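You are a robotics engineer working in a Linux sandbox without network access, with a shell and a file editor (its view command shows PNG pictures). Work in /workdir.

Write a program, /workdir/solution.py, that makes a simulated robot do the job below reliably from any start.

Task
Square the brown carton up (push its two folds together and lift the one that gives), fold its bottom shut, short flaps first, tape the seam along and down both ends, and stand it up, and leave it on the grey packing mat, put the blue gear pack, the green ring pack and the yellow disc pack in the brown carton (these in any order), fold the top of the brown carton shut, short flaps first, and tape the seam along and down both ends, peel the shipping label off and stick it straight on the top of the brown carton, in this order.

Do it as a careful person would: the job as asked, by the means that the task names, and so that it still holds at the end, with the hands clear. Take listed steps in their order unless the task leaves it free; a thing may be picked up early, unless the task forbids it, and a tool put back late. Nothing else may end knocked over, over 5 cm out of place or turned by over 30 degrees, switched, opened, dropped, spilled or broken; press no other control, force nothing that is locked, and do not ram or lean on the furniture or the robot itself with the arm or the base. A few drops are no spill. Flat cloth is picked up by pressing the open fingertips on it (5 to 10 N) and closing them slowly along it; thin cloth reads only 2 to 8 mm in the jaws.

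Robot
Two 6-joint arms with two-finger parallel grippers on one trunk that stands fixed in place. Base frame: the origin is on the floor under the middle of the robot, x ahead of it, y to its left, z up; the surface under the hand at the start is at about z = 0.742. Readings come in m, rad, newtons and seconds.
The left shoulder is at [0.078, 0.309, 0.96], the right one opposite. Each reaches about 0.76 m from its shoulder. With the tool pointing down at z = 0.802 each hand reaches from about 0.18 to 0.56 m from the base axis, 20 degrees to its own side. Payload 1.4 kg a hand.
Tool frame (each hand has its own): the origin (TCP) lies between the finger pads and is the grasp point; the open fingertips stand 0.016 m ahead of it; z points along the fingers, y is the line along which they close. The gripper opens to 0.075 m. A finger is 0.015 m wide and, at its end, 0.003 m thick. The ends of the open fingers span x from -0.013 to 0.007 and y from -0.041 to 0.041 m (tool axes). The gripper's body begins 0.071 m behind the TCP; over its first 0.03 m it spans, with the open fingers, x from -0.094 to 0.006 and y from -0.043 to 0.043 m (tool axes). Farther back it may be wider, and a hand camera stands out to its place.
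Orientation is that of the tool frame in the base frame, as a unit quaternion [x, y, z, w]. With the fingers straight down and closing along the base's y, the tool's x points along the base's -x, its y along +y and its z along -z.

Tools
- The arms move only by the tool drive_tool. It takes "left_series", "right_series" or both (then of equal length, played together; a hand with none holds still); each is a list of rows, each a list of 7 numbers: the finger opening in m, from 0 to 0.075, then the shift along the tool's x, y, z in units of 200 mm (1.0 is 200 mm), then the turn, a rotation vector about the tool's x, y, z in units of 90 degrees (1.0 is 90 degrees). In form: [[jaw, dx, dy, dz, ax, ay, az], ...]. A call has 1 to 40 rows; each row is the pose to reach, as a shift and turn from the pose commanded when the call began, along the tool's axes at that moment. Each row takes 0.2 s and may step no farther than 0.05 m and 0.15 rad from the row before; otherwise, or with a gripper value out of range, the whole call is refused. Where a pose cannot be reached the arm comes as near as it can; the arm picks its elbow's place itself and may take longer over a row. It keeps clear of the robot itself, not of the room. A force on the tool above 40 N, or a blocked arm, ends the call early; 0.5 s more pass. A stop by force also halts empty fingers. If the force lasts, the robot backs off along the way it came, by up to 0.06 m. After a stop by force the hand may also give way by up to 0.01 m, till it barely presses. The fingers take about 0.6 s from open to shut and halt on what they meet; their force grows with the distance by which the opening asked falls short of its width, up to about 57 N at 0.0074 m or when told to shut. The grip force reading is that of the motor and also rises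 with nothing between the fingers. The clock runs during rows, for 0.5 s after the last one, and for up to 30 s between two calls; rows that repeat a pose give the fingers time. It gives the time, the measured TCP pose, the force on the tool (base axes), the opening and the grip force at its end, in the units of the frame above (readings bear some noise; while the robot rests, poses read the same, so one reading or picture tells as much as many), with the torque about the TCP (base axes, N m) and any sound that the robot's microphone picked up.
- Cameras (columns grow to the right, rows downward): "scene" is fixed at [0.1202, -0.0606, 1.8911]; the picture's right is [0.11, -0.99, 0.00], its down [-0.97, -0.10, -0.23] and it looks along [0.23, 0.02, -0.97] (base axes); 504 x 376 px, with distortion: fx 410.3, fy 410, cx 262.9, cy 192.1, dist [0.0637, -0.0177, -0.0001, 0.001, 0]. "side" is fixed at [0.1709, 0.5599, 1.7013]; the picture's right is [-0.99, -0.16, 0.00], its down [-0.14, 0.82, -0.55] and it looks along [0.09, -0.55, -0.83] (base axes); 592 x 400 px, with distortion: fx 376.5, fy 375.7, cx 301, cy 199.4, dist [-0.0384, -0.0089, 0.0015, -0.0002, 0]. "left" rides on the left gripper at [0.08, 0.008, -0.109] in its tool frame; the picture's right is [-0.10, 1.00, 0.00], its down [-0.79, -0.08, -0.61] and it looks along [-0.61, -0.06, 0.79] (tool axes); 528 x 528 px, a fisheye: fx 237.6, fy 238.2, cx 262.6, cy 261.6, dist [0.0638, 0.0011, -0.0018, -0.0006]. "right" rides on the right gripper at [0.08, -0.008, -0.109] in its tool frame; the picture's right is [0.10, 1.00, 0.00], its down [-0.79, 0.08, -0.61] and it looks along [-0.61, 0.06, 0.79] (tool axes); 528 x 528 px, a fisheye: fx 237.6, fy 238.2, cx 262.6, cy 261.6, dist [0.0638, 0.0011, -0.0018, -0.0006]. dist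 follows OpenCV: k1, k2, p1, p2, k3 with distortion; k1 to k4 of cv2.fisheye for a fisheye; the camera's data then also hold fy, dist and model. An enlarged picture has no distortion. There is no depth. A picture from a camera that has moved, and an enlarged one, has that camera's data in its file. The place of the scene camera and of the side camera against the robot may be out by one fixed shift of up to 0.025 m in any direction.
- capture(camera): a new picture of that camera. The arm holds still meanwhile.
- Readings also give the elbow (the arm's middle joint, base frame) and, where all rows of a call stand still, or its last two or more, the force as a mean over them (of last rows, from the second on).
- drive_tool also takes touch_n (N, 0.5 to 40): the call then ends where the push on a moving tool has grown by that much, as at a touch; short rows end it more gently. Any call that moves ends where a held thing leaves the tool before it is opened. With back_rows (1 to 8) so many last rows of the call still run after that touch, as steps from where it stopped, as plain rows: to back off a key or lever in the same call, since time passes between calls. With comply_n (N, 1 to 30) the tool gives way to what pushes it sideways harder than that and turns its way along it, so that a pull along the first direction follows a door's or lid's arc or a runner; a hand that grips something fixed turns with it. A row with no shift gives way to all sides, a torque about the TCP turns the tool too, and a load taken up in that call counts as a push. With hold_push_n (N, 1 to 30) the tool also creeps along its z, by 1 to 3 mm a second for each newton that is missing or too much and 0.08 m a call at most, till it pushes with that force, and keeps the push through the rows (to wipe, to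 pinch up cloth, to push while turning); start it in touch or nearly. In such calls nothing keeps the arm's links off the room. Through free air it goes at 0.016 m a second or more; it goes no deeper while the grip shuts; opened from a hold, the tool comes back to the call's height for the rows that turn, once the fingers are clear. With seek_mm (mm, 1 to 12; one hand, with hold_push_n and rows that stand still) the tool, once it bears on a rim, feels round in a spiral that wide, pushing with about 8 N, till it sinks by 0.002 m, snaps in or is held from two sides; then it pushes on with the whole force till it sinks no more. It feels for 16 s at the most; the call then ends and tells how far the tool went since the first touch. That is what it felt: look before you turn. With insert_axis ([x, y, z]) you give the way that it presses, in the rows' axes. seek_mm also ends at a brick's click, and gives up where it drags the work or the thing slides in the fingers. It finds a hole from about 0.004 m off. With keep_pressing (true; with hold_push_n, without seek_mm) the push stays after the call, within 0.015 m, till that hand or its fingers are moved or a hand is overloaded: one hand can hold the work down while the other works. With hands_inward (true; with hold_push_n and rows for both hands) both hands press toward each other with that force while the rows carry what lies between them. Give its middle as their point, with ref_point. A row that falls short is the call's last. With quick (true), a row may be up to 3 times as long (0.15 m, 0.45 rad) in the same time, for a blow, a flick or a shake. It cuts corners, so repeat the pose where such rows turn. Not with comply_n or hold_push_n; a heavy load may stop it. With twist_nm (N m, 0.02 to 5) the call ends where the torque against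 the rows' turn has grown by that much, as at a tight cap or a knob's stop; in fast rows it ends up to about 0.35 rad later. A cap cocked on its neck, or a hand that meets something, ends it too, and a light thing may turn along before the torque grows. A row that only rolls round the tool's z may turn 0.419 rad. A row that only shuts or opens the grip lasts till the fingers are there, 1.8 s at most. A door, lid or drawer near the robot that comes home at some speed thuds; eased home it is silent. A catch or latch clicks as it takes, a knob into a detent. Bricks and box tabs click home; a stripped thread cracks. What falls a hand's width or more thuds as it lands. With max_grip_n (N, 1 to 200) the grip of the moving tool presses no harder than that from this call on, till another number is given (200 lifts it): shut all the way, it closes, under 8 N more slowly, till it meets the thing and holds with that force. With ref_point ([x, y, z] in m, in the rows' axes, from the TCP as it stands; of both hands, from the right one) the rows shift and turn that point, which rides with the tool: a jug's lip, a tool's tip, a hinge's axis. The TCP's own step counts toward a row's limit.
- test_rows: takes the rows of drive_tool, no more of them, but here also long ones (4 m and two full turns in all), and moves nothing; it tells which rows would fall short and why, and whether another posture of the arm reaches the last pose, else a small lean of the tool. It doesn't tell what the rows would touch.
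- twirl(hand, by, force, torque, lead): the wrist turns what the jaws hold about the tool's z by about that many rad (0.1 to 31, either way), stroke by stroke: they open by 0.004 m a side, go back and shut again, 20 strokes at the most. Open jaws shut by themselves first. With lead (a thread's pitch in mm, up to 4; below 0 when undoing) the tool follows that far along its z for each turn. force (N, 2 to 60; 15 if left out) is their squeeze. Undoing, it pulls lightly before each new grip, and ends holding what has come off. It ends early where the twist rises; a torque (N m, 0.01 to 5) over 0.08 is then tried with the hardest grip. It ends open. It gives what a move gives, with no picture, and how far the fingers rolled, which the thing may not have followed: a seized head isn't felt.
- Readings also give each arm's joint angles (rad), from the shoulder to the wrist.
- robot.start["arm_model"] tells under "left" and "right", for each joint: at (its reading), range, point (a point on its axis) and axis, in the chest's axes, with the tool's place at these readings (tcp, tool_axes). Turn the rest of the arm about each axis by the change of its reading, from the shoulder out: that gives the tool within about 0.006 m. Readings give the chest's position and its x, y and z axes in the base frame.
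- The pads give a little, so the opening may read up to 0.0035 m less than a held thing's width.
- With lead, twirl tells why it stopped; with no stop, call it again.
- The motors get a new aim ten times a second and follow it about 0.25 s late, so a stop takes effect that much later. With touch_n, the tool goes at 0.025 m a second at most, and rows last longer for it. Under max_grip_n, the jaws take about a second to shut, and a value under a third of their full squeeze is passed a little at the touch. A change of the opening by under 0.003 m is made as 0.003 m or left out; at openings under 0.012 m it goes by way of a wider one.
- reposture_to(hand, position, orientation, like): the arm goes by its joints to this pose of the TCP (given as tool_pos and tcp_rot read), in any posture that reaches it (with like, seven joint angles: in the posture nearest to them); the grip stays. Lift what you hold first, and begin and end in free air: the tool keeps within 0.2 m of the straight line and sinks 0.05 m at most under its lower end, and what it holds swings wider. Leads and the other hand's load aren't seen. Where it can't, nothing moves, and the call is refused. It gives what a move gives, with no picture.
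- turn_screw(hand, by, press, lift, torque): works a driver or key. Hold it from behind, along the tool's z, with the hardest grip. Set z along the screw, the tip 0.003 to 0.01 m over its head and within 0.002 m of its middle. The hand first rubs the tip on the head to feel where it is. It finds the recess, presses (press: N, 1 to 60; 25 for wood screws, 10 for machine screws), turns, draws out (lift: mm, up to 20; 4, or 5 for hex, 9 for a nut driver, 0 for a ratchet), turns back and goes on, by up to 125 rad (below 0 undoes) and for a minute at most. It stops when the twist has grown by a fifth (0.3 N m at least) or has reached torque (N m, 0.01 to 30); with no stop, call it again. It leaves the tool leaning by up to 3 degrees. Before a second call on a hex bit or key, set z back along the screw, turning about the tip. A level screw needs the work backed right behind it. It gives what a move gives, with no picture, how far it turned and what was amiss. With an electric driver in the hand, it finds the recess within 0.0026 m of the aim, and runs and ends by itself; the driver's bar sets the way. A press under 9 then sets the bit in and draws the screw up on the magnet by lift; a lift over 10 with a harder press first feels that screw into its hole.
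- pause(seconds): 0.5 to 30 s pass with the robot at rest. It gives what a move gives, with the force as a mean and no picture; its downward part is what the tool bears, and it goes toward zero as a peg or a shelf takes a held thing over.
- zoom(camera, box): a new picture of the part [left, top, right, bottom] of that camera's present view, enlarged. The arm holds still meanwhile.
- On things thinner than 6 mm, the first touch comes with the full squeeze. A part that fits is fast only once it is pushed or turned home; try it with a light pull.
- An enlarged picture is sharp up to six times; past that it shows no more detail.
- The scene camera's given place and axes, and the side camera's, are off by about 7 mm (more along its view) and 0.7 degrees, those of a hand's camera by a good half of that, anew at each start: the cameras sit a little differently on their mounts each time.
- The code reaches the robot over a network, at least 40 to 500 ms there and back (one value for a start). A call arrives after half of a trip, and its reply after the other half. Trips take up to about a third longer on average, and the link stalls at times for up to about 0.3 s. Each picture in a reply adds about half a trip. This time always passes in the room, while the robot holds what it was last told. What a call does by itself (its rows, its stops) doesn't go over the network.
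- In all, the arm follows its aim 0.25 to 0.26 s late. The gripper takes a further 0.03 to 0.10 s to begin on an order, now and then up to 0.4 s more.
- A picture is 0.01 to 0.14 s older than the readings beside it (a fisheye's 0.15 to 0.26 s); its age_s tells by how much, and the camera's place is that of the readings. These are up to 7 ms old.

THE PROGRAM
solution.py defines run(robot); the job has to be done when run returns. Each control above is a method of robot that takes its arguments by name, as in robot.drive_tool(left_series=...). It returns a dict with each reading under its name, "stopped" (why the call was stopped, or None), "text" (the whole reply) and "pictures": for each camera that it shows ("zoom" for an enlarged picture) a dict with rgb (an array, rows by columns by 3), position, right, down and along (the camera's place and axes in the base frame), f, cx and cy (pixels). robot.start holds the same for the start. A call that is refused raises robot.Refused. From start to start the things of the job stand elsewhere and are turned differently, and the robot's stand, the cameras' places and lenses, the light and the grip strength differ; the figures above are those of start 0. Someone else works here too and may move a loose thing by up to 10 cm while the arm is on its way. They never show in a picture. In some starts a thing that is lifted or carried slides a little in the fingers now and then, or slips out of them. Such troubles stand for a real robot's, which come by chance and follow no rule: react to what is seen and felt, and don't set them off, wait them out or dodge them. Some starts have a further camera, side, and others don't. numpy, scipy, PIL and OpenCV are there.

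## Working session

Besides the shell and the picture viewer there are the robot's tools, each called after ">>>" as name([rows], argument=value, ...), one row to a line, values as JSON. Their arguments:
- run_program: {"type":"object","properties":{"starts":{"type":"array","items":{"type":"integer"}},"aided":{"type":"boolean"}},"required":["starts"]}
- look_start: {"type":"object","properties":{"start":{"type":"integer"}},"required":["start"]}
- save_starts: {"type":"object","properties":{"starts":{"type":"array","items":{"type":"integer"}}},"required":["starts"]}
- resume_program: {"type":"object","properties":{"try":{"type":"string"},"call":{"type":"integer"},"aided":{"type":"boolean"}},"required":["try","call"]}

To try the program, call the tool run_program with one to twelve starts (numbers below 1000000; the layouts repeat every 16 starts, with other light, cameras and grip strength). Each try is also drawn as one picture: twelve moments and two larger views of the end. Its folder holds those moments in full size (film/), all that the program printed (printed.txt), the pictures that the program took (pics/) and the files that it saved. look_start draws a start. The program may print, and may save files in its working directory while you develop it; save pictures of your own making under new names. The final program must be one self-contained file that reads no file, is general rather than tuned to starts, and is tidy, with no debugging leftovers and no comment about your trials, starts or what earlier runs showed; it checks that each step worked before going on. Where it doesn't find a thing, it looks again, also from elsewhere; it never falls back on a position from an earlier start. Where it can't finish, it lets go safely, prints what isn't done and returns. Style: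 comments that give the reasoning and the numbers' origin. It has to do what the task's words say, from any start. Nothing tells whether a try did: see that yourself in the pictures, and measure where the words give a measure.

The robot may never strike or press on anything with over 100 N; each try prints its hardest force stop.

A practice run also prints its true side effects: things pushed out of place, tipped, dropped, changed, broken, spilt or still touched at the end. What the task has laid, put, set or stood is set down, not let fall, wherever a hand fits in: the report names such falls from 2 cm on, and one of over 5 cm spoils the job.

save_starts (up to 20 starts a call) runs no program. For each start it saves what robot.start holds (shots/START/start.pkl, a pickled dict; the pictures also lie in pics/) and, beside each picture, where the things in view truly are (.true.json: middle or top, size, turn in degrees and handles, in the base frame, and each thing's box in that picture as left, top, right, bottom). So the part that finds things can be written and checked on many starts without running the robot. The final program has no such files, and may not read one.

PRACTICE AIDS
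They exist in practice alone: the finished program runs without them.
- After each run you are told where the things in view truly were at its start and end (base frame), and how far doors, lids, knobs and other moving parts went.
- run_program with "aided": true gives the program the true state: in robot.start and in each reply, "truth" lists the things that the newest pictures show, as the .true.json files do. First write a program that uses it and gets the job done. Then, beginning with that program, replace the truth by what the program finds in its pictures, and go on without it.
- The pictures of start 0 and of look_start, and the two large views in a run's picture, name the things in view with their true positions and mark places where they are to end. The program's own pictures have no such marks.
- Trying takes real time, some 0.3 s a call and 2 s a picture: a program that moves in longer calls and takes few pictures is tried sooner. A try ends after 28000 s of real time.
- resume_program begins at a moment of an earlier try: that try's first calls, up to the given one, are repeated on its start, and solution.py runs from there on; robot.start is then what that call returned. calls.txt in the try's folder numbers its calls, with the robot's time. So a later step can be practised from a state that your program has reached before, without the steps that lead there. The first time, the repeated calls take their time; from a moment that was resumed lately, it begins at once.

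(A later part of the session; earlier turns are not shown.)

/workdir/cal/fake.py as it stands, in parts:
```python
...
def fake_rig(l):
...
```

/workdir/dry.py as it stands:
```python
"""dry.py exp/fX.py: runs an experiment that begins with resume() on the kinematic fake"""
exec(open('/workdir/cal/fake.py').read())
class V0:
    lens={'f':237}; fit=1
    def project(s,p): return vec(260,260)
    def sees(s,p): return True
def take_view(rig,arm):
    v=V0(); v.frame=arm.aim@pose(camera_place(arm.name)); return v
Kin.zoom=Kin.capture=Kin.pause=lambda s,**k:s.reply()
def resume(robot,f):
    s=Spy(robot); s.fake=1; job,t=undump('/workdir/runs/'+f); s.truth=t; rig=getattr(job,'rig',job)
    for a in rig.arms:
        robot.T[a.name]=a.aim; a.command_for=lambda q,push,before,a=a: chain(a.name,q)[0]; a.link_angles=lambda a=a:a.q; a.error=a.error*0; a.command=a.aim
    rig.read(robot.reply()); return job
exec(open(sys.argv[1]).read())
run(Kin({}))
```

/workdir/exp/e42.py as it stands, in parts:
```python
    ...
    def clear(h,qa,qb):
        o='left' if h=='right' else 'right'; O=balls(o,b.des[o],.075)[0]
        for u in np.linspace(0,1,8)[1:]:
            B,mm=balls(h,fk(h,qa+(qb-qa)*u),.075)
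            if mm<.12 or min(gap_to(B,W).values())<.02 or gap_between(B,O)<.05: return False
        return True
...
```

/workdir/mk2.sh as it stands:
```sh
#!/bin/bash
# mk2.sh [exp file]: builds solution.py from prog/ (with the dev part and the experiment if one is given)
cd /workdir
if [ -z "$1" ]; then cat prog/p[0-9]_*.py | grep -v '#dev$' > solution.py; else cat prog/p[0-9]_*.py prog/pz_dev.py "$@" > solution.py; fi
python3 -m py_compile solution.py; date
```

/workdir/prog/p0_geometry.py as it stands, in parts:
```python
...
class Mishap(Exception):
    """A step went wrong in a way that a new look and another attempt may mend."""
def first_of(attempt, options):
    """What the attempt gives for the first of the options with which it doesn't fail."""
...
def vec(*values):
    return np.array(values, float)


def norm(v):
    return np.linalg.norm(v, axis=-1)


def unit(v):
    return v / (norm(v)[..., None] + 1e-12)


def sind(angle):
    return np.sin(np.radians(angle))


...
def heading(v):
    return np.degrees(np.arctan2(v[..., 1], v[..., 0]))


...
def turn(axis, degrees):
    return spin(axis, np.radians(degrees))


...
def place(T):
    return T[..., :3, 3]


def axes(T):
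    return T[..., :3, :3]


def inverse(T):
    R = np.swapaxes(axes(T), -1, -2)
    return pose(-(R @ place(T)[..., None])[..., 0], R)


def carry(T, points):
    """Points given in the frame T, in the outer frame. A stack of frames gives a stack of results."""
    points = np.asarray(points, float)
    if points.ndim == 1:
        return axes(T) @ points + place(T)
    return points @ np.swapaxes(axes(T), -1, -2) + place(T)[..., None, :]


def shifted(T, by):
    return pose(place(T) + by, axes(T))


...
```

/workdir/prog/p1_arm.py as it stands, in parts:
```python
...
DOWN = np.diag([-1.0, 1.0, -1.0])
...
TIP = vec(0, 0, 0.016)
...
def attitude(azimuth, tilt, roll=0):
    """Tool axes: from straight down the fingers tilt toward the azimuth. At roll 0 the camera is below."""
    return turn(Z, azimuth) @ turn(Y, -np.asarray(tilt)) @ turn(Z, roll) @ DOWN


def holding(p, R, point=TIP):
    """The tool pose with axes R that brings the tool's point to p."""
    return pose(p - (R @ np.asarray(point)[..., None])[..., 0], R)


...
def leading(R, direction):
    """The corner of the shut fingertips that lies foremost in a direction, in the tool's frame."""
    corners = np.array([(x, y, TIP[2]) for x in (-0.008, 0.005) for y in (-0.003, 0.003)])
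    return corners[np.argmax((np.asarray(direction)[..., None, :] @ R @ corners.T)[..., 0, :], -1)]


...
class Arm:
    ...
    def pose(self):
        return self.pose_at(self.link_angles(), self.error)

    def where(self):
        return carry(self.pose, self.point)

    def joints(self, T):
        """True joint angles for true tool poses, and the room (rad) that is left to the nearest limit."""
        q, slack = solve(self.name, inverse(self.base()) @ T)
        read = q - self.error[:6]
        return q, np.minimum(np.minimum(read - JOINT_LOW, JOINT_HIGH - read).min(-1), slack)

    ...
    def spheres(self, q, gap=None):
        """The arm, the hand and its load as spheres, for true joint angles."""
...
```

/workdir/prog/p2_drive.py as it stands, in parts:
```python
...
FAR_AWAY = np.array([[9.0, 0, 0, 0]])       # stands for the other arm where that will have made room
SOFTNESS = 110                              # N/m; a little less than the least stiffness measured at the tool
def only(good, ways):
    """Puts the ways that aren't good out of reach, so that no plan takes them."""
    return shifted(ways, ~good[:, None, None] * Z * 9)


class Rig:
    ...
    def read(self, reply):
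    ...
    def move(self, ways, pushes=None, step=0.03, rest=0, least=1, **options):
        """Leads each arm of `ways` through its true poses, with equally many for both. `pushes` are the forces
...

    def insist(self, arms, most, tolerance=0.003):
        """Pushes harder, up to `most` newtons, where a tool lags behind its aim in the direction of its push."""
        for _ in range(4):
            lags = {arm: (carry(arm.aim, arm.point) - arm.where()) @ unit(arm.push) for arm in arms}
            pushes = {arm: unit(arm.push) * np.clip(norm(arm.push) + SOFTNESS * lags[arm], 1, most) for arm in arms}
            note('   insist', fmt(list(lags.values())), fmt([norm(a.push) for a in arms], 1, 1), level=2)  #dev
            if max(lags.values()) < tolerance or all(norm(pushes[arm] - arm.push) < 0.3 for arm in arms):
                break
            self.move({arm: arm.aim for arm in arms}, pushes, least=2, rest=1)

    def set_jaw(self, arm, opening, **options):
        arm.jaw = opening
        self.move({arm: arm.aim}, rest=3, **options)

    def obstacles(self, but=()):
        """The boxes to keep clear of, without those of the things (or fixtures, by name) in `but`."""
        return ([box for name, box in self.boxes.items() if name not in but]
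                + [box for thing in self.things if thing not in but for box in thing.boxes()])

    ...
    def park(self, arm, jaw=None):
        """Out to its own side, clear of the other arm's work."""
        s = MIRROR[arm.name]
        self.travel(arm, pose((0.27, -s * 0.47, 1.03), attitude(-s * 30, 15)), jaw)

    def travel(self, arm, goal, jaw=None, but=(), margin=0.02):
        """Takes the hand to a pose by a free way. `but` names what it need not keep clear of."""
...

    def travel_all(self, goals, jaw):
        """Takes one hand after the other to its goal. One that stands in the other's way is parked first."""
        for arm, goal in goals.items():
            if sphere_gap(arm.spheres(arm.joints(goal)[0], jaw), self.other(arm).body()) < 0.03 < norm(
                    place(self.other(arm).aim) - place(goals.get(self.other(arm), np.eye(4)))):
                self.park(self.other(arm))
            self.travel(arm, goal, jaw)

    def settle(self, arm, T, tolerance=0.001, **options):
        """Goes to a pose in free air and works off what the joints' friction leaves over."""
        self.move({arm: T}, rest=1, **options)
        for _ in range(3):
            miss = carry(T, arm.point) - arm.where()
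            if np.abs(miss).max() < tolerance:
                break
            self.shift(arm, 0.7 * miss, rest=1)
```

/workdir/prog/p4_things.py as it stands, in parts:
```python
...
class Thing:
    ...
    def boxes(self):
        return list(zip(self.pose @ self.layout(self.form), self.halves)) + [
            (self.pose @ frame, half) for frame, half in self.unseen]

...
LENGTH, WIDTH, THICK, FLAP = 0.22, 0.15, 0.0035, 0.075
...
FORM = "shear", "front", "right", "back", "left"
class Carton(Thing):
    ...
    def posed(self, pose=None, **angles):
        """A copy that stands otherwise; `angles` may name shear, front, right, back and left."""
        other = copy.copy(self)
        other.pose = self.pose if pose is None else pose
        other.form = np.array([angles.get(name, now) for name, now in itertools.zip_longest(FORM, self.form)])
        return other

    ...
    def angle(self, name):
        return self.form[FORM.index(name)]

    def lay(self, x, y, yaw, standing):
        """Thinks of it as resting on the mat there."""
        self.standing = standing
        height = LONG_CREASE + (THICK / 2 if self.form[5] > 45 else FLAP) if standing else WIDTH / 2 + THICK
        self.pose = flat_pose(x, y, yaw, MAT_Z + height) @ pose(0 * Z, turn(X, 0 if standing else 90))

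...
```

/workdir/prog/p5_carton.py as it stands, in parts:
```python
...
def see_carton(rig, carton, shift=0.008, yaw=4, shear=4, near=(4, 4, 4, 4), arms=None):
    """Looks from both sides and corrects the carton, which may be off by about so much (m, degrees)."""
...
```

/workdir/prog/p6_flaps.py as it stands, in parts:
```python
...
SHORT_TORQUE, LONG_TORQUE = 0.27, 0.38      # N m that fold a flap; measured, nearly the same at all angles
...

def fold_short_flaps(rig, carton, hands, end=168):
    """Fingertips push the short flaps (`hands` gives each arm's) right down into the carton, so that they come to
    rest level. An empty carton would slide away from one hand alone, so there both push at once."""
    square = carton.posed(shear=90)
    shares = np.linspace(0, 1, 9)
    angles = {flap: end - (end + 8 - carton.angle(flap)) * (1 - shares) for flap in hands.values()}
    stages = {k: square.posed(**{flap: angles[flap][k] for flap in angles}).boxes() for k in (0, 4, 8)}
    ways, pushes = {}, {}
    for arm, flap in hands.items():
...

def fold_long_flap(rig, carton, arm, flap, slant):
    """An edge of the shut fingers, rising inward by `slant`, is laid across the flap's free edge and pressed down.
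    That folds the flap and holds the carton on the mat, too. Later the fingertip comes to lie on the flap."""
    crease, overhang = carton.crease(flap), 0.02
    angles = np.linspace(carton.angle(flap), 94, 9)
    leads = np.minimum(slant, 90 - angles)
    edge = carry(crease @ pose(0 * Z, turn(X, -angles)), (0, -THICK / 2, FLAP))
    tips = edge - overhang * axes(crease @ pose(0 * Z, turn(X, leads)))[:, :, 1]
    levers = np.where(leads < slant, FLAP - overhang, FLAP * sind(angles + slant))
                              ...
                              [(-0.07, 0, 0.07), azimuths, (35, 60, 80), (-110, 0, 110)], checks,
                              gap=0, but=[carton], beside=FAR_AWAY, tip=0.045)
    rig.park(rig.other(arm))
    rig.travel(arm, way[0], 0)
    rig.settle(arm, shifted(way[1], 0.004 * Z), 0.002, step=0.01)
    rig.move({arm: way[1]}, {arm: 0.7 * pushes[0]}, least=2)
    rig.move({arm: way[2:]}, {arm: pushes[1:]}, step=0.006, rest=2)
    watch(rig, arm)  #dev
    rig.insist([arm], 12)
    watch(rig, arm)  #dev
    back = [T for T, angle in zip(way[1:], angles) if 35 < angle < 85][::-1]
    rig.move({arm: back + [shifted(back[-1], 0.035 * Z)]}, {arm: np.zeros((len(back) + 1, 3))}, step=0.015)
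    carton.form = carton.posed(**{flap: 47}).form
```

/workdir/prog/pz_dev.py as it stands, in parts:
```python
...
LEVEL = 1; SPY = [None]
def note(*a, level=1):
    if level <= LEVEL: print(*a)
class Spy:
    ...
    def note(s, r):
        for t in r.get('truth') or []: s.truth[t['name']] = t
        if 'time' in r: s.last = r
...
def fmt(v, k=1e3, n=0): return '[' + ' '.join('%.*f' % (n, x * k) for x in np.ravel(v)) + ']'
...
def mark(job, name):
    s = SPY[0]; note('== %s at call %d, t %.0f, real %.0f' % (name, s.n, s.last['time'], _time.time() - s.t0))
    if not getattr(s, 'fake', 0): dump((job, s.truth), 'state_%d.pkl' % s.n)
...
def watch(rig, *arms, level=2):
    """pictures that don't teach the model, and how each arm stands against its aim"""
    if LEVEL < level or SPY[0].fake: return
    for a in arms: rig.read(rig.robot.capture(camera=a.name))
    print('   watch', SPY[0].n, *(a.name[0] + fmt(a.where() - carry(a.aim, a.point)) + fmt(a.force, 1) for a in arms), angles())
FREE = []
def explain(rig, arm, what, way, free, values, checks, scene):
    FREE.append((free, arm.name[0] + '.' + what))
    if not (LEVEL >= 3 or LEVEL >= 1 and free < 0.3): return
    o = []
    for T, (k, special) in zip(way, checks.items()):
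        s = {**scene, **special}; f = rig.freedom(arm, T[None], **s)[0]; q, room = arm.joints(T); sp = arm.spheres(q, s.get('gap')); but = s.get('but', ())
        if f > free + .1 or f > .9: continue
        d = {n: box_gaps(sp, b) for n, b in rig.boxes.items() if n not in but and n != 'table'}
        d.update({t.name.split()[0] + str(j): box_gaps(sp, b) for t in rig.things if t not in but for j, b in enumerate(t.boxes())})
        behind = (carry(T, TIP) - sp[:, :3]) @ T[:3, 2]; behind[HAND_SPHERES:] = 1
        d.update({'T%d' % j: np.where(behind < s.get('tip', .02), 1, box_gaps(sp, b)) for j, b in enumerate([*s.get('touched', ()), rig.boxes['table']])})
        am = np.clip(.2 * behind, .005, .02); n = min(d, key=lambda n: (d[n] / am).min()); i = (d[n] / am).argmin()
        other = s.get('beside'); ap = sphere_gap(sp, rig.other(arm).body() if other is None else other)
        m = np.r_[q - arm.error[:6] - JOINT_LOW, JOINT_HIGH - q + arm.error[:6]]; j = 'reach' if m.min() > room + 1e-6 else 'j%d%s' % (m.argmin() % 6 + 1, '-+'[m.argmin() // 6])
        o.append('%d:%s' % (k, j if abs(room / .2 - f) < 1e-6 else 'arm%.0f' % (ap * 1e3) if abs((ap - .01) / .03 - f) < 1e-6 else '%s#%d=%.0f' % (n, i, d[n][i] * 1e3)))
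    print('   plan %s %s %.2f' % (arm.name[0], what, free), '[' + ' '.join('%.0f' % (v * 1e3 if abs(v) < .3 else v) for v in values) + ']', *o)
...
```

```bash
cd /workdir; python3 - <<'EOF'
p='/workdir/prog/p6_flaps.py'; s=open(p).read()
a=s.index('def fold_short_flaps'); b=s.index('def fold_long_flap(')
s=s[:a]+'''def plan_short_flap(rig, carton, flap, touched):
    """The right fingertip's way, the point of the tool that pushes, and its pushes. The first pose is in the air."""
    shares = np.linspace(0, 1, 9)
    angles = 168 - (176 - carton.angle(flap)) * (1 - shares)
    crease = carton.crease(flap)
    flaps = crease @ pose(0 * Z, turn(X, -angles))
    normals = flaps[:, :3, 1]

    def make(along, first, last, aside, roll):
        # The hand leans outward at first; at the end the fingers must clear the crease.
        leans = first[:, None] + np.outer(last - first, shares)
        R = axes(crease) @ turn(X, leans) @ (turn(Y, aside) @ turn(Z, roll) @ DOWN)[:, None]
        points = leading(R, normals)
        way = holding(carry(flaps, (0, -THICK / 2, 0.06)) + along[:, None, None] * crease[:3, 0], R, points)
        return np.concatenate([shifted(way[:, :1], 0.03 * Z - 0.008 * normals[0]), way], 1), points[:, -1]

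    way, point = rig.plan(rig.right, f"fold the {flap} flap", make,
                          [(-0.04, 0, 0.04), (-20, 25, 45), (-40, 0, 11), (-25, 0, 25), (-90, 90, 270)],
                          {k + 1: {"touched": carton.posed(**{flap: angles[k]}).boxes() + touched} for k in (0, 4, 8)},
                          gap=0, but=[carton], beside=FAR_AWAY)
    return way, point, normals * SHORT_TORQUE / 0.06 * np.minimum(shares * 6, 1)[:, None]


def plan_steadying(rig, carton, flap, beside):
    """The left hand's way to pinch the left end of an open long flap."""
    crease = carton.crease(flap) @ pose(0 * Z, turn(X, -carton.angle(flap)))
    inward = crease[:3, 0] @ carton.pose[:3, 0]

    def make(depth, height, tilt):
        grips = crease @ pose(np.c_[(depth - LENGTH / 2) * inward, 0 * depth, height],
                              turn(Z, 90 - 90 * inward) @ attitude(0, tilt))
        return [np.stack([grips @ pose(-Z * 0.055), grips], 1)]

    return rig.plan(rig.left, "steady the carton", make, [(0.008, 0.015, 0.03), (0.025, 0.04, 0.06), (40, 65, 90)],
                    {0: {"gap": 0.03, "but": ()}, 1: {}}, gap=0.003, but=[carton], beside=beside)[0]


def pinch(rig, arm, way, opening):
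    """Closes on a flap at the second pose of the way, coming from the first."""
    arm.point = 0 * Z
    rig.travel(arm, way[0], opening)
    rig.move({arm: way[1]}, step=0.012, rest=1)
    rig.set_jaw(arm, 0)
    if not 0.0005 < arm.gap < 0.007:        # the card reads about 0.003
        rig.set_jaw(arm, opening)
        rig.move({arm: way[0]})
        raise Mishap("the flap wasn't caught")


def fold_short_flaps(rig, carton, flaps, light):
    """The right fingertip pushes the short flaps right down into the carton, so that they come to rest level. A
    light carton would slide or tip, so the left hand pinches a long flap, bears down and pushes back."""
    left, right = rig.arms
    square = carton.posed(shear=90)         # as the flaps go in, they square it

    def plan(held):
        # The right hand keeps off the space beside the carton's left end that the left one needs.
        side = 1 if held == "back" else -1
        space = [(square.pose @ pose((-0.2, side * 0.1, 0.1)), vec(0.09, 0.075, 0.08))] * light
        ways = {flap: plan_short_flap(rig, square, flap, space) for flap in flaps}
        beside = np.vstack([right.spheres(right.joints(way[k])[0], 0) for way, *_ in ways.values() for k in (0, 3, 6, 9)])
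        return ways, plan_steadying(rig, carton, held, beside) if light else None

    ways, grip = first_of(plan, ["back", "front"])
    rig.park(right if light else left)
    if light:
        pinch(rig, left, grip, 0.03)
        rig.move({left: left.aim}, {left: -8 * Z}, least=3)
    for flap, (way, right.point, pushes) in ways.items():
        rig.travel(right, way[0], 0)
        rig.move({right: way[1]}, step=0.012, rest=1)
        rig.move({right: way[2:], left: [left.aim] * 8},
                 {right: pushes[1:], left: light * (-8 * Z - pushes[1:] * (1, 1, 0))}, step=0.008, rest=2)
        watch(rig, right, left)  #dev
        rig.insist(right, 10)
        watch(rig, right, left)  #dev
        back = [T for T in way[-2:0:-1] if T[2, 3] < way[-1][2, 3] + 0.09]
        rig.move({right: back + [shifted(back[-1], 0.02 * Z)], left: [left.aim] * (len(back) + 1)},
                 {right: np.zeros((len(back) + 1, 3)), left: np.tile(-8 * light * Z, (len(back) + 1, 1))}, step=0.015)
        carton.form = carton.posed(**{flap: 92}).form
    if light:
        rig.move({left: left.aim}, {left: 0 * Z}, least=2)
        rig.set_jaw(left, 0.03)
        rig.move({left: grip[0]})


'''+s[b:]
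s=s.replace("rig.insist([arm], 12)","rig.insist(arm, 12)")
open(p,'w').write(s)
p='/workdir/prog/p2_drive.py'; s=open(p).read()
a=s.index('    def insist('); b=s.index('    def set_jaw(')
s=s[:a]+'''    def insist(self, arm, most, tolerance=0.003):
        """Pushes harder, up to `most` newtons, while the tool lags behind its aim in the direction of its push."""
        for _ in range(4):
            lag = (carry(arm.aim, arm.point) - arm.where()) @ unit(arm.push)
            note('   insist %.0f mm %.1f N' % (lag * 1e3, norm(arm.push)), level=2)  #dev
            if lag < tolerance or norm(arm.push) > most - 0.3:
                break
            self.move({arm: arm.aim}, {arm: unit(arm.push) * min(norm(arm.push) + SOFTNESS * lag, most)}, least=2, rest=1)

'''+s[b:]
a=s.index('    def travel_all('); b=s.index('    def settle(')
s=s[:a]+s[b:]
open(p,'w').write(s)
EOF
cat > tmp/k2.py <<'EOF'
exec(open('/workdir/cal/fake.py').read()); LEVEL=int(sys.argv[1])
for l in (map(int,sys.argv[2:]) if sys.argv[2:] else (0,1,3,4,5,7,10)):
  for stage in 'b':
    t0=time.time(); FREE.clear(); rig=fake_rig(l); carton=rig.things[0]; L,R=rig.arms
    m=place(rig.mat); y=np.clip(-.12,m[1]+.06,m[1]+.09); carton.form[0]=84
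    if stage=='b': carton.lay(max(.42,m[0]-.14),y,-85,True)
    else: carton.form[5:]=90; carton.lay(np.clip(.42,m[0]-.075,m[0]+.075),y,-85,True)
    r=[]
    try: fold_short_flaps(rig,carton,['right','left'],True)
    except Mishap as e: print(e)
    print(l,stage,fmt(place(carton.pose)),fmt([f for f,n in FREE],1,2))
EOF
python3 tmp/k2.py 3 | grep -v insist| cut -c1-200
```

```text
   plan r fold the right flap 0.03 [-14 27 -15 -6 91] 9:carton5#74=1
   plan r fold the right flap 0.00 [-4 23 -12 -1 104] 9:carton5#74=0
the right hand has no room to fold the right flap
0 b [420 -160 867] [0.03 0.00]
   plan r fold the right flap 0.04 [-4 30 -14 -6 96] 9:carton5#74=1
   plan r fold the right flap 0.01 [4 26 -14 -6 86] 9:carton5#74=0
the right hand has no room to fold the right flap
1 b [420 -210 867] [0.04 0.01]
   plan r fold the right flap 0.02 [-18 26 -15 -5 87] 9:carton5#74=0
   plan r fold the right flap 0.02 [3 30 -14 -7 92] 9:carton5#74=0
the right hand has no room to fold the right flap
3 b [420 -120 867] [0.02 0.02]
   plan r fold the right flap 0.03 [-9 27 -14 -8 96] 9:carton5#73=1
   plan r fold the right flap 0.02 [4 13 -13 -6 100] 9:carton5#74=0
the right hand has no room to fold the right flap
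4 b [445 -160 867] [0.03 0.02]
   plan r fold the right flap 0.15 [-14 8 -37 -9 87] 9:carton6#77=3
   plan r fold the left flap -0.03 [6 9 -12 6 88] 1:carton7#44=-0 9:carton7#73=0
   plan r fold the right flap 0.01 [-5 19 -14 -7 92] 9:carton5#73=0
the right hand has no room to fold the right flap
5 b [420 -260 867] [0.15 -0.03 0.01]
   plan r fold the right flap 0.04 [-6 21 -14 -4 95] 9:carton5#73=1
   plan r fold the right flap 0.03 [-7 24 -14 -3 94] 1:j4+ 9:carton6#77=1
the right hand has no room to fold the right flap
7 b [445 -210 867] [0.04 0.03]
   plan r fold the right flap 0.03 [-8 26 -14 -6 96] 9:carton5#73=1
   plan r fold the right flap -0.03 [3 27 -4 1 84] 9:carton5#73=-1
the right hand has no room to fold the right flap
10 b [420 -90 867] [0.03 -0.03]
```

```bash
cd /workdir; python3 - <<'EOF'
import glob
for p in glob.glob('prog/p*.py'):
    s=open(p).read(); s=s.replace('but=[carton]','but=["carton"]').replace("if thing not in but for box","if thing.name not in but for box").replace("without those of the things (or fixtures, by name) in `but`","without those of the things and fixtures named in `but`").replace("if t not in but for j","if t.name not in but for j"); open(p,'w').write(s)
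EOF
python3 tmp/k2.py 3 | grep -v insist| cut -c1-200
```

```text
   plan r fold the right flap 0.72 [-1 24 -7 -10 73] 9:T4#64=14
   plan r fold the left flap 0.57 [2 -20 -10 12 113] 1:T12#23=10 9:T4#56=11
   plan l steady the carton 0.75 [14 39 90] 1:arm33
0 b [420 -160 867] [0.72 0.57 0.75]
   plan r fold the right flap 0.83 [14 6 -5 -10 77] 9:T5#42=9
   plan r fold the left flap 0.51 [7 -11 -6 10 92] 9:T4#56=10
   plan l steady the carton 0.81 [14 35 90] 1:arm34
1 b [420 -210 867] [0.83 0.51 0.81]
   plan r fold the right flap 0.76 [18 27 -9 -12 87] 9:T6#77=15
   plan r fold the left flap 0.55 [10 -20 -7 6 113] 1:T12#23=9 9:T12#64=12
   plan l steady the carton 0.74 [12 32 90] 1:arm32
3 b [420 -120 867] [0.76 0.55 0.74]
   plan r fold the right flap 0.78 [4 28 -6 -7 91] 1:j4+ 9:T6#77=16
   plan r fold the left flap 0.53 [2 -20 -6 12 109] 1:T12#23=8 9:T4#56=10
   plan l steady the carton 0.72 [13 39 90] 1:arm32
4 b [445 -160 867] [0.78 0.53 0.72]
   plan r fold the right flap 0.85 [24 -15 -5 -11 87] 9:T5#1=4
   plan r fold the left flap 0.57 [-0 -4 -4 14 91] 1:T12#23=10 9:T4#69=11
   plan l steady the carton 0.64 [14 34 90] 1:arm29
5 b [420 -260 867] [0.85 0.57 0.64]
   plan r fold the right flap 0.93 [12 -20 -6 -12 86]
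   plan r fold the left flap 0.57 [15 -4 -5 4 91] 9:T4#56=11
   plan l steady the carton 0.74 [15 34 87] 1:arm32
7 b [445 -210 867] [0.93 0.57 0.74]
   plan r fold the right flap 0.80 [14 30 -10 -12 91] 9:T6#77=16
   plan r fold the left flap 0.45 [23 -9 -8 2 121] 1:T12#24=7 9:T7#14=5
   plan l steady the carton 0.59 [12 31 90] 1:arm28
the right hand can't reach a pose
10 b [420 -90 867] [0.80 0.45 0.59]
```

```bash
cd /workdir; cat > prog/p6_flaps.py <<'EOF'


# ---------------------------------------------------------------------------------------------------------
# Folding the flaps. A crease springs back to about 0.54 of the largest angle to which it was folded.
# ---------------------------------------------------------------------------------------------------------
# The four edges of the shut fingers: the corner of the tip where each begins, and its direction from there.
FINGER_CORNERS = np.array([(x, y, TIP[2]) for x in (0.005, -0.008) for y in (-0.003, 0.003)])
FINGER_EDGES = np.array([(x, y, -1) for x in (0.03, -0.85) for y in (-0.47, 0.47)])


class Fold:
    """The plan to fold a flap. An edge of the shut fingers, which slants up toward the carton's middle, is laid
    across the flap's free edge and pressed down; later the fingertip comes to lie on the flap's face. Short flaps
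    go right down into the carton, so that they come to rest level. Long ones end on the short ones."""

    def __init__(self, rig, arm, carton, flap, keep_off=()):
        self.arm, self.carton, self.flap, self.short = arm, carton, flap, flap in ("left", "right")
        self.end, torque = (168, 0.27) if self.short else (94, 0.38)    # N m, measured; alike at all angles
        self.angles = angles = np.linspace(min(carton.angle(flap), 80), self.end, 9)
        crease, overhang = carton.crease(flap), 0.018
        rims = carry(turn(X, -angles) @ np.eye(3, 4), (0, -THICK / 2, FLAP))

        def make(along, aside, roll, slant):
            R = turn(Y, aside) @ turn(Z, roll) @ DOWN
            edges = (FINGER_EDGES @ np.swapaxes(R, 1, 2))[..., 1:]
            lowest, rise = heading(edges).argmin(1), slant - heading(edges).min(1)
            extent = norm(edges)[np.arange(len(R)), lowest]
            leads = np.minimum(slant[:, None], 90 - angles)     # of the line from the fingertip to the flap's edge
            tips = rims + along[:, None, None] * X - overhang * turn(X, leads)[..., 1]
            way = crease @ holding(tips, (turn(X, rise) @ R)[:, None], FINGER_CORNERS[lowest, None])
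            levers = np.where(leads < slant[:, None], FLAP - overhang, FLAP * sind(angles + leads))
            pushes = -(axes(crease) @ turn(X, leads))[..., 2] * (torque / levers)[..., None]
            good = (extent > 0.65) & (heading(edges).max(1) + rise < 269 - self.end) & ((lowest < 2) != self.short)
            return (only(good, np.concatenate([shifted(way[:, :1], 0.025 * Z), way], 1)), pushes,
                    FINGER_CORNERS[lowest] + FINGER_EDGES[lowest] * (0.6 * overhang / extent)[:, None])

        # On a long flap the push has to point within the carton's footprint, or an empty carton would tip.
        ranges = [(-0.04, 0, 0.04), (-25, 0, 25), (60, 90, 120), (25, 40, 60)]
        if not self.short:
            s = 1 if (flap == "front") == (arm is rig.left) else -1     # the way along the crease that it points
            ranges = [(-0.07, 0, 0.07), np.sort(vec(-35, -60, -80) * s), vec(-60, 0, 60) + 90 - 90 * s, (28, 30, 33)]
        checks = {k + 1: {"touched": [*carton.posed(**{flap: angles[k]}).boxes(), *keep_off]} for k in (0, 3, 5, 8)}
        self.way, self.pushes, self.point = rig.plan(arm, f"fold the {flap} flap", make, ranges, checks,
                                                     gap=0, but=["carton"], beside=FAR_AWAY, tip=0.045)

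    def spheres(self):
        return np.vstack(self.arm.spheres(self.arm.joints(self.way[::3])[0], 0))

    def run(self, rig, helped=False):
        """With help, the other hand holds the carton and pushes back."""
        arm, other = self.arm, rig.other(self.arm)
        held = other.push

        def move(way, pushes, **options):
            ways, forces = {arm: way}, {arm: np.reshape(pushes, (-1, 3))}
            if helped:
                ways[other], forces[other] = [other.aim] * len(way), held - forces[arm] * (1, 1, 0)
            rig.move(ways, forces, **options)

        arm.point = self.point
        rig.travel(arm, self.way[0], 0)
        rig.settle(arm, shifted(self.way[1], 0.004 * Z), 0.002, step=0.01)
        move(self.way[1:], self.pushes * np.r_[0.7, np.ones(8)][:, None], step=0.007, least=2, rest=2)
        for _ in range(3):      # friction, or a rub on the neighbouring flap, may call for more
            lag = (carry(arm.aim, arm.point) - arm.where()) @ unit(arm.push)
            watch(rig, arm, other)  #dev
            if lag < 0.003 or norm(arm.push) > 11:
                break
            move([arm.aim], arm.push + unit(arm.push) * min(SOFTNESS * lag, 3), least=2, rest=1)
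        rest = 92 if self.short else 47
        back = list(self.way[1:-1][self.angles[:-1] > rest - 25][::-1])
        move(back + [shifted(back[-1], 0.025 * Z)], np.zeros((len(back) + 1, 3)), step=0.015)
        self.carton.form = self.carton.posed(**{self.flap: rest}).form


def pinch(rig, arm, way, opening):
    """Closes on a flap at the second pose of the way, coming from the first."""
    arm.point = 0 * Z
    rig.travel(arm, way[0], opening)
    rig.move({arm: way[1]}, step=0.012, rest=1)
    rig.set_jaw(arm, 0)
    if not 0.0005 < arm.gap < 0.007:        # the card reads about 0.003
        rig.set_jaw(arm, opening)
        rig.move({arm: way[0]})
        raise Mishap("the flap wasn't caught")


def fold_short_flaps(rig, carton, flaps, light):
    """The right hand folds them. A light carton would slide or tip, so the left hand pinches the left end of an
    open long flap and bears down on it."""
    left, right = rig.arms

    def plan(held):
        side = 1 if held == "back" else -1
        space = carton.pose @ pose((-0.2, side * 0.1, 0.09)), vec(0.09, 0.075, 0.08)       # for the left hand
        folds = [Fold(rig, right, carton, flap, [space] * light) for flap in flaps]
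        flap = carton.crease(held) @ pose(0 * Z, turn(X, -carton.angle(held)) @ turn(Z, 90 + 90 * side))

        def make(depth, height, tilt):
            grips = flap @ pose(np.c_[depth - LENGTH / 2, 0 * depth, height], attitude(0, tilt))
            return [np.stack([grips @ pose(-Z * 0.055), grips], 1)]

        return folds, light and rig.plan(left, "steady the carton", make,
                                         [(0.008, 0.015, 0.03), (0.025, 0.04, 0.06), (40, 70, 90)],
                                         {0: {"gap": 0.03, "but": ()}, 1: {}}, gap=0.003, but=["carton"],
                                         beside=np.vstack([fold.spheres() for fold in folds]))[0]

    folds, grip = first_of(plan, ["back", "front"])
    rig.park(right if light else left)
    if light:
        pinch(rig, left, grip, 0.03)
        rig.move({left: left.aim}, {left: -8 * Z}, least=3)
    for fold in folds:
        fold.run(rig, light)
    if light:
        rig.move({left: left.aim}, {left: 0 * Z}, least=2)
        rig.set_jaw(left, 0.03)
        rig.move({left: grip[0]})


def fold_long_flap(rig, carton, flap):
    fold = first_of(lambda arm: Fold(rig, arm, carton, flap), rig.arms[::1 if flap == "front" else -1])
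    rig.park(rig.other(fold.arm))
    fold.run(rig)
EOF
python3 - <<'EOF'
p='/workdir/prog/p2_drive.py'; s=open(p).read()
a=s.index('    def insist('); b=s.index('    def set_jaw(')
s=s[:a]+s[b:]
open(p,'w').write(s)
p='/workdir/prog/p6_flaps.py'; s=open(p).read()
s=s.replace("carry(turn(X, -angles) @ np.eye(3, 4), (0, -THICK / 2, FLAP))","turn(X, -angles) @ (0, -THICK / 2, FLAP)")
open(p,'w').write(s)
EOF
cat > tmp/k2.py <<'EOF'
exec(open('/workdir/cal/fake.py').read()); LEVEL=int(sys.argv[1])
for l in (map(int,sys.argv[2:]) if sys.argv[2:] else (0,1,3,4,5,7,10)):
  for stage in 'bt':
    t0=time.time(); FREE.clear(); rig=fake_rig(l); carton=rig.things[0]; L,R=rig.arms
    m=place(rig.mat); y=np.clip(-.12,m[1]+.06,m[1]+.09); carton.form[0]=84
    if stage=='b': carton.lay(max(.42,m[0]-.14),y,-85,True)
    else: carton.form[5:]=90; carton.lay(np.clip(.42,m[0]-.075,m[0]+.075),y,-85,True)
    r=[]
    try: fold_short_flaps(rig,carton,['right','left'],stage=='b'); fold_long_flap(rig,carton,'front'); fold_long_flap(rig,carton,'back')
    except Mishap as e: print(e)
    print(l,stage,fmt(place(carton.pose)),fmt([f for f,n in FREE],1,2))
EOF
python3 tmp/k2.py 3 0 7| cut -c1-200; python3 tmp/k2.py 0
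```

```text
   plan r fold the right flap 0.54 [0 -10 88 33] 9:T6#77=11
   plan r fold the left flap 0.53 [12 1 99 33] 1:j6+ 6:T4#56=11 9:T7#14=6
   plan l steady the carton 0.62 [13 32 90] 1:arm29
   plan l fold the front flap 1.00 [0 -60 0 30]
   plan r fold the back flap 1.00 [-70 -59 -36 30]
0 b [420 -160 867] [0.54 0.53 0.62 1.00 1.00]
   plan r fold the right flap 0.74 [6 -18 81 28] 9:T4#64=14
   plan r fold the left flap 0.63 [-7 4 100 31] 1:j6+ 9:T6#77=13
   plan l fold the front flap 1.00 [0 -60 0 30]
   plan r fold the back flap 1.00 [-69 -59 -21 30]
0 t [420 -160 794] [0.74 0.63 1.00 1.00]
   plan r fold the right flap 0.71 [7 -14 86 29] 9:T6#77=14
   plan r fold the left flap 0.54 [11 2 98 32] 1:T12#14=6 6:T4#56=10 9:T6#77=12
   plan l steady the carton 0.60 [13 34 90] 1:arm28
   plan l fold the front flap 1.00 [0 -60 0 30]
   plan r fold the back flap 0.75 [-70 -55 -49 31] 9:T4#24=12
7 b [445 -210 867] [0.71 0.54 0.60 1.00 0.75]
   plan r fold the right flap 0.68 [14 -14 86 31] 9:T5#14=7
   plan r fold the left flap 0.95 [-17 11 95 27]
   plan l fold the front flap 1.00 [-11 -62 -4 30]
   plan r fold the back flap 0.62 [-66 -56 -59 29] 1:reach 9:T4#24=10
7 t [510 -210 794] [0.68 0.95 1.00 0.62]
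0 b [420 -160 867] [0.54 0.53 0.62 1.00 1.00]
0 t [420 -160 794] [0.74 0.63 1.00 1.00]
1 b [420 -210 867] [0.70 0.55 0.60 1.00 0.91]
1 t [420 -210 794] [0.70 0.74 1.00 0.98]
3 b [420 -120 867] [0.60 0.56 0.60 1.00 1.00]
3 t [420 -120 794] [0.63 0.71 1.00 1.00]
4 b [445 -160 867] [0.61 0.55 0.62 1.00 1.00]
4 t [510 -160 794] [0.69 0.75 1.00 0.92]
5 b [420 -260 867] [0.79 0.51 0.59 1.00 0.59]
5 t [460 -260 794] [0.75 0.89 1.00 0.66]
7 b [445 -210 867] [0.71 0.54 0.60 1.00 0.75]
7 t [510 -210 794] [0.68 0.95 1.00 0.62]
10 b [420 -90 867] [0.66 0.58 0.58 1.00 0.93]
10 t [420 -90 794] [0.60 0.73 1.00 1.00]
```

```bash
cd /workdir; cat > exp/f8.py <<'EOF'

def run(robot):
    global LEVEL; LEVEL=3
    rig=resume(robot,'067_start22/state_88.pkl'); carton,gun,feeder=rig.things[:3]; L,R=rig.arms
    fold_short_flaps(rig,carton,['right','left'],True); see_carton(rig,carton,near=(4,10,4,10)); mark(rig,'short')
    fold_long_flap(rig,carton,'front'); see_carton(rig,carton,near=(10,4,4,4)); mark(rig,'front')
    fold_long_flap(rig,carton,'back'); see_carton(rig,carton,near=(4,4,10,4)); mark(rig,'back')
EOF
python3 dry.py exp/f8.py 2>&1 | tail -2 | cut -c1-200; ./mk2.sh exp/f8.py
```

```text
   plan r fold the back flap 1.00 [-70 -59 -46 30]
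== back at call 32, t 0, real 4
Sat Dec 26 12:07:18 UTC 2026
```

>>> resume_program(try="067_start22", call=88, aided=true)

```text
start 22: the program crashed; ended at 207 s after 6 calls; force stops 0; side effects: none; picture: runs/074_start22/film.png
truly, at the start (base frame, m): grey packing mat top [0.385, -0.25, 0.742], turned -90.0 degrees; blue gear pack middle [0.365, 0.194, 0.754], turned -23.0 degrees; brown carton inside top [0.38, -0.178, 0.82], turned -172.0 degrees; green ring pack middle [0.233, 0.035, 0.755], turned -68.0 degrees; yellow disc pack middle [0.452, 0.069, 0.754], turned 3.0 degrees; shipping label middle [0.55, 0.064, 0.815], turned -101.0 degrees; brown carton left wall middle [0.42, -0.217, 0.75], turned to 2.0 degrees (shut 90.0, open 0.0); brown carton left bottom flap middle [0.409, -0.133, 0.75], turned to 0.0 degrees (shut 90.0, open 0.0); brown carton left top flap middle [0.432, -0.302, 0.75], turned to 0.0 degrees (shut 90.0, open 0.0); brown carton front bottom flap middle [0.374, -0.134, 0.744], turned to 0.0 degrees (shut 90.0, open 0.0); brown carton front top flap middle [0.397, -0.31, 0.744], turned to 0.0 degrees (shut 90.0, open 0.0); brown carton back wall middle [0.237, -0.242, 0.753], turned to 178.0 degrees (shut 90.0, open 0.0); brown carton back bottom flap middle [0.225, -0.154, 0.753], turned to 0.0 degrees (shut 90.0, open 0.0); brown carton back top flap middle [0.249, -0.33, 0.753], turned to 0.0 degrees (shut 90.0, open 0.0); brown carton right bottom flap middle [0.191, -0.163, 0.746], turned to -0.0 degrees (shut 90.0, open 0.0); leaflet middle [0.707, -0.406, 0.873], turned -94.0 degrees
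truly, at the end (base frame, m): brown carton middle [0.34, -0.167, 0.868], turned -85.0 degrees; grey packing mat top [0.385, -0.25, 0.742], turned -90.0 degrees; blue gear pack middle [0.365, 0.194, 0.754], turned -23.0 degrees; brown carton inside top [0.416, -0.161, 0.913], turned -85.0 degrees; green ring pack middle [0.233, 0.035, 0.755], turned -68.0 degrees; yellow disc pack middle [0.452, 0.069, 0.754], turned 3.0 degrees; shipping label middle [0.55, 0.064, 0.815], turned -101.0 degrees; brown carton left bottom flap middle [0.405, -0.073, 0.953], turned to 0.4 degrees (shut 90.0, open 0.0); brown carton left wall middle [0.406, -0.073, 0.868], turned to 72.1 degrees (shut 90.0, open 0.0); brown carton left top flap middle [0.405, -0.074, 0.784], turned to 1.2 degrees (shut 90.0, open 0.0); brown carton back bottom flap middle [0.489, -0.201, 0.957], turned to 1.1 degrees (shut 90.0, open 0.0); brown carton front bottom flap middle [0.34, -0.167, 0.957], turned to 0.1 degrees (shut 90.0, open 0.0); brown carton back wall middle [0.489, -0.201, 0.868], turned to 107.9 degrees (shut 90.0, open 0.0); label feeder middle [0.609, 0.053, 0.777], turned -101.0 degrees; brown carton right bottom flap middle [0.423, -0.296, 0.953], turned to -1.0 degrees (shut 90.0, open 0.0); brown carton back top flap middle [0.489, -0.201, 0.78], turned to 1.1 degrees (shut 90.0, open 0.0)
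truly, parts that move: brown carton left wall turns from 90 (shut) to 0 (open) degrees: 2 at the start, 2 to 135 on the way, 72.1 at the end; brown carton left bottom flap turns from 90 (shut) to 0 (open) degrees: 0 at the start, 0 to 0.4 on the way, 0.4 at the end; brown carton left top flap turns from 90 (shut) to 0 (open) degrees: 0 at the start, 0 to 11.3 on the way, 1.2 at the end; brown carton front bottom flap turns from 90 (shut) to 0 (open) degrees: 0 at the start, -0.2 to 3.5 on the way, 0.1 at the end; brown carton front top flap turns from 90 (shut) to 0 (open) degrees: 0 at the start, 0 to 1.9 on the way, 0.4 at the end; brown carton back wall turns from 90 (shut) to 0 (open) degrees: 178 at the start, 45 to 178 on the way, 107.9 at the end; brown carton back bottom flap turns from 90 (shut) to 0 (open) degrees: 0 at the start, -20.7 to 8.7 on the way, 1.1 at the end; brown carton back top flap turns from 90 (shut) to 0 (open) degrees: 0 at the start, -6.7 to 3.4 on the way, 1.1 at the end
   plan r fold the right flap 0.64 [10 -15 89 29] 9:T6#77=13
   plan r fold the left flap 0.52 [13 95 97 34] 1:T12#24=8 6:T4#56=10 9:T7#14=6
   plan l steady the carton 0.56 [13 30 90] 1:arm27
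Traceback (most recent call last):
  File "solution.py", line 1632, in run
    fold_short_flaps(rig,carton,['right','left'],True); see_carton(rig,carton,near=(4,10,4,10)); mark(rig,'short')
    ~~~~~~~~~~~~~~~~^^^^^^^^^^^^^^^^^^^^^^^^^^^^^^^^^^
  File "solution.py", line 1530, in fold_short_flaps
    pinch(rig, left, grip, 0.03)
    ~~~~~^^^^^^^^^^^^^^^^^^^^^^^
  File "solution.py", line 1504, in pinch
    raise Mishap("the flap wasn't caught")
<run_path>.Mishap: the flap wasn't caught
```

```bash
cd /workdir; tail -8 runs/074_start22/calls.txt | cut -c1-200; ls runs/074_start22/film
```

```text
87 187.1 s drive_tool
88 187.2 s capture
89 193.0 s drive_tool
90 200.1 s drive_tool
91 201.9 s drive_tool
92 203.6 s drive_tool
93 205.6 s drive_tool
94 206.6 s drive_tool
00_42s.png
01_56s.png
02_65s.png
03_77s.png
04_92s.png
05_109s.png
06_116s.png
07_133s.png
08_151s.png
09_171s.png
10_184s.png
11_207s.png
```

View /workdir/runs/074_start22/film.png

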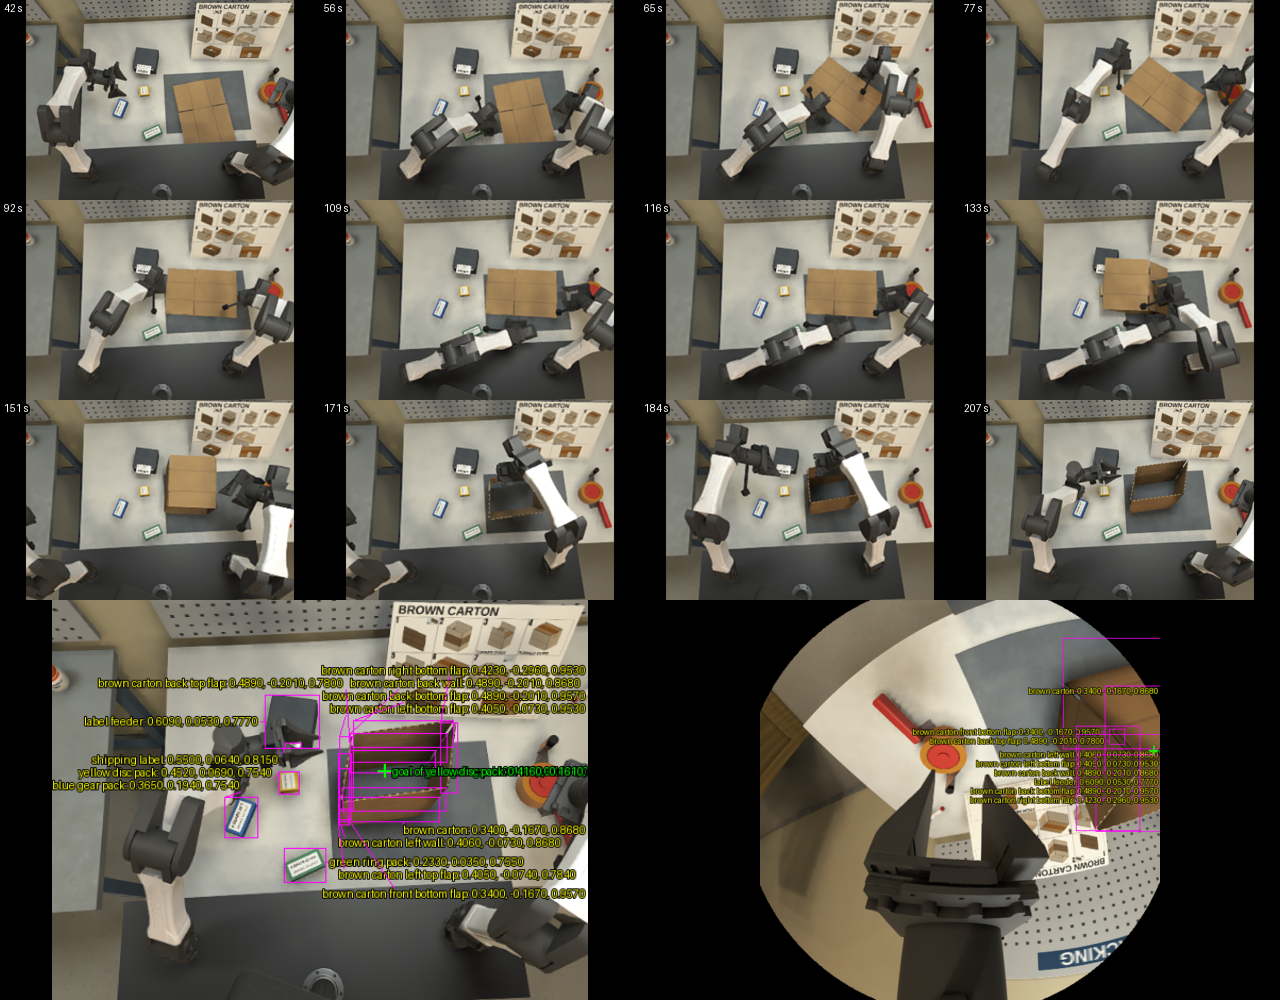

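```bash
cd /workdir; python3 - <<'EOF'
p='/workdir/prog/p6_flaps.py'; s=open(p).read()
a=s.index('def fold_short_flaps'); b=s.index('def fold_long_flap(')
s=s[:a]+'''def back_left_wall(rig, carton, fold):
    """The left fingertip stands against the left wall from outside. Gives its way there, and its answer to a push."""
    arm, wall = rig.left, carton.crease("left")
    inward = wall[:3, 1]

    def make(along, depth, azimuth, tilt, roll):
        R = attitude(carton.yaw + azimuth, tilt, roll)
        points = leading(R, inward)
        touch = holding(carry(wall, np.c_[along, 0 * along - THICK / 2, -depth]), R, points)
        return np.stack([shifted(touch, -0.025 * inward), touch], 1), points

    middle = carry(inverse(wall), carry(fold.way[-1], fold.point))[0]
    way, arm.point = rig.plan(arm, "back the carton", make,
                              [middle + vec(-0.015, 0, 0.015), (0.035, 0.055, 0.08), (-50, 0, 50), (45, 65, 90), (-180, 180)],
                              {0: {}, 1: {}}, gap=0, touched=carton.boxes(), but=["carton"], beside=fold.spheres())
    rig.travel(arm, way[0], 0)
    rig.settle(arm, way[1], step=0.008)
    return way, lambda pushes: np.outer(np.maximum(-pushes @ inward, 0), inward)


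def steady_by_flap(rig, carton, fold):
    """The left hand pinches the open front flap and bears down on it. Gives its way, and its answer to a push."""
    arm, flap = rig.left, carton.crease("front") @ pose(0 * Z, turn(X, -carton.angle("front")))

    def make(along, height, tilt):
        grips = flap @ pose(np.c_[along, 0 * along, height], attitude(0, tilt))
        return [np.stack([grips @ pose(-Z * 0.06), grips], 1)]

    others = carton.boxes()[:4] + carton.boxes()[5:]
    way, = rig.plan(arm, "steady the carton", make, [(-0.095, -0.085, -0.03), (0.03, 0.045, 0.06), (20, 55, 85)],
                    {0: {"but": ()}, 1: {}}, gap=0.03, touched=others, tip=0, but=["carton"], beside=fold.spheres())
    pinch(rig, arm, way, 0.03)
    rig.move({arm: arm.aim}, {arm: -8 * Z}, least=3)
    return way, lambda pushes: -8 * Z - pushes * (1, 1, 0)


def fold_flap(rig, carton, flap, light):
    """The left hand can't reach down into the carton, so the right one folds both short flaps. These take an
    outward push in the end, from which a light carton would tip if the left hand didn't help."""
    arms = [rig.left, rig.right] if flap == "front" else [rig.right, rig.left] if flap == "back" else [rig.right]
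    fold = first_of(lambda arm: Fold(rig, arm, carton, flap), arms)
    if not (light and fold.short):
        rig.park(rig.other(fold.arm))
        return fold.run(rig)
    rig.park(rig.right)
    way, answer = (back_left_wall if flap == "left" else steady_by_flap)(rig, carton, fold)
    fold.run(rig, answer)
    rig.move({rig.left: rig.left.aim}, {rig.left: 0 * Z}, least=2)
    rig.set_jaw(rig.left, 0.03)
    rig.move({rig.left: way[0]})
'''
s=s.replace('''    def run(self, rig, helped=False):
        """With help, the other hand holds the carton and pushes back."""
        arm, other = self.arm, rig.other(self.arm)
        held = other.push
''','''    def run(self, rig, answer=None):
        """If the other hand helps, `answer` gives its pushes for those of the folding hand."""
        arm, other = self.arm, rig.other(self.arm)
''').replace('''            if helped:
                ways[other], forces[other] = [other.aim] * len(way), held - forces[arm] * (1, 1, 0)''','''            if answer:
                ways[other], forces[other] = [other.aim] * len(way), answer(forces[arm])''')
s=s.replace("flap, keep_off=()):","flap):").replace("[*carton.posed(**{flap: angles[k]}).boxes(), *keep_off]","carton.posed(**{flap: angles[k]}).boxes()").replace("(25, 40, 60)]","(24, 30, 45)]")
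open(p,'w').write(s)
EOF
sed -i "s/try: fold_short.*/try: [fold_flap(rig,carton,f,stage=='b') for f in ('left','right','front','back')]/" tmp/k2.py
python3 tmp/k2.py 3 0 | cut -c1-200; python3 tmp/k2.py 0
cat > exp/f8.py <<'EOF'

def run(robot):
    global LEVEL; LEVEL=3
    rig=resume(robot,'067_start22/state_88.pkl'); carton,gun,feeder=rig.things[:3]; L,R=rig.arms
    for f in ('left','right','front','back'):
        fold_flap(rig,carton,f,True); see_carton(rig,carton,near=[10 if n==f else 3 for n in FORM[1:]]); mark(rig,f)
EOF
python3 dry.py exp/f8.py 2>&1 | tail -1 | cut -c1-200; ./mk2.sh exp/f8.py
```

```text
   plan r fold the left flap 0.79 [-16 8 103 27] 1:j6+ 9:T6#77=16
   plan l back the carton 0.50 [-12 80 12 76 80] 0:feeder1#67=12 1:arm25
the left hand finds no free way
0 b [420 -160 867] [0.79 0.50]
   plan r fold the left flap 0.79 [-16 8 103 27] 1:j6+ 9:T6#77=16
   plan r fold the right flap 0.71 [-2 -12 87 31] 9:T5#14=7
   plan l fold the front flap 1.00 [0 -60 0 30]
   plan r fold the back flap 1.00 [-69 -59 -21 30]
0 t [420 -160 794] [0.79 0.71 1.00 1.00]
the left hand finds no free way
0 b [420 -160 867] [0.79 0.50]
0 t [420 -160 794] [0.79 0.71 1.00 1.00]
1 b [420 -210 867] [0.84 0.55 0.77 0.67 1.00 0.97]
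1 t [420 -210 794] [0.84 0.71 1.00 0.98]
3 b [420 -120 867] [0.67 0.54 0.67 0.92 1.00 1.00]
3 t [420 -120 794] [0.67 0.71 1.00 1.00]
4 b [445 -160 867] [0.75 0.60 0.70 0.77 1.00 0.92]
4 t [510 -160 794] [0.79 0.76 1.00 0.92]
5 b [420 -260 867] [0.99 0.62 0.78 0.74 1.00 -0.00 0.50]
5 t [460 -260 794] [0.86 0.84 1.00 0.66]
7 b [445 -210 867] [0.87 0.60 0.78 0.67 1.00 0.79]
7 t [510 -210 794] [0.87 0.78 1.00 0.62]
10 b [420 -90 867] [0.56 0.54 0.69 0.74 1.00 1.00]
10 t [420 -90 794] [0.56 0.66 1.00 1.00]
== back at call 40, t 0, real 4
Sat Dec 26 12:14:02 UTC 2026
```

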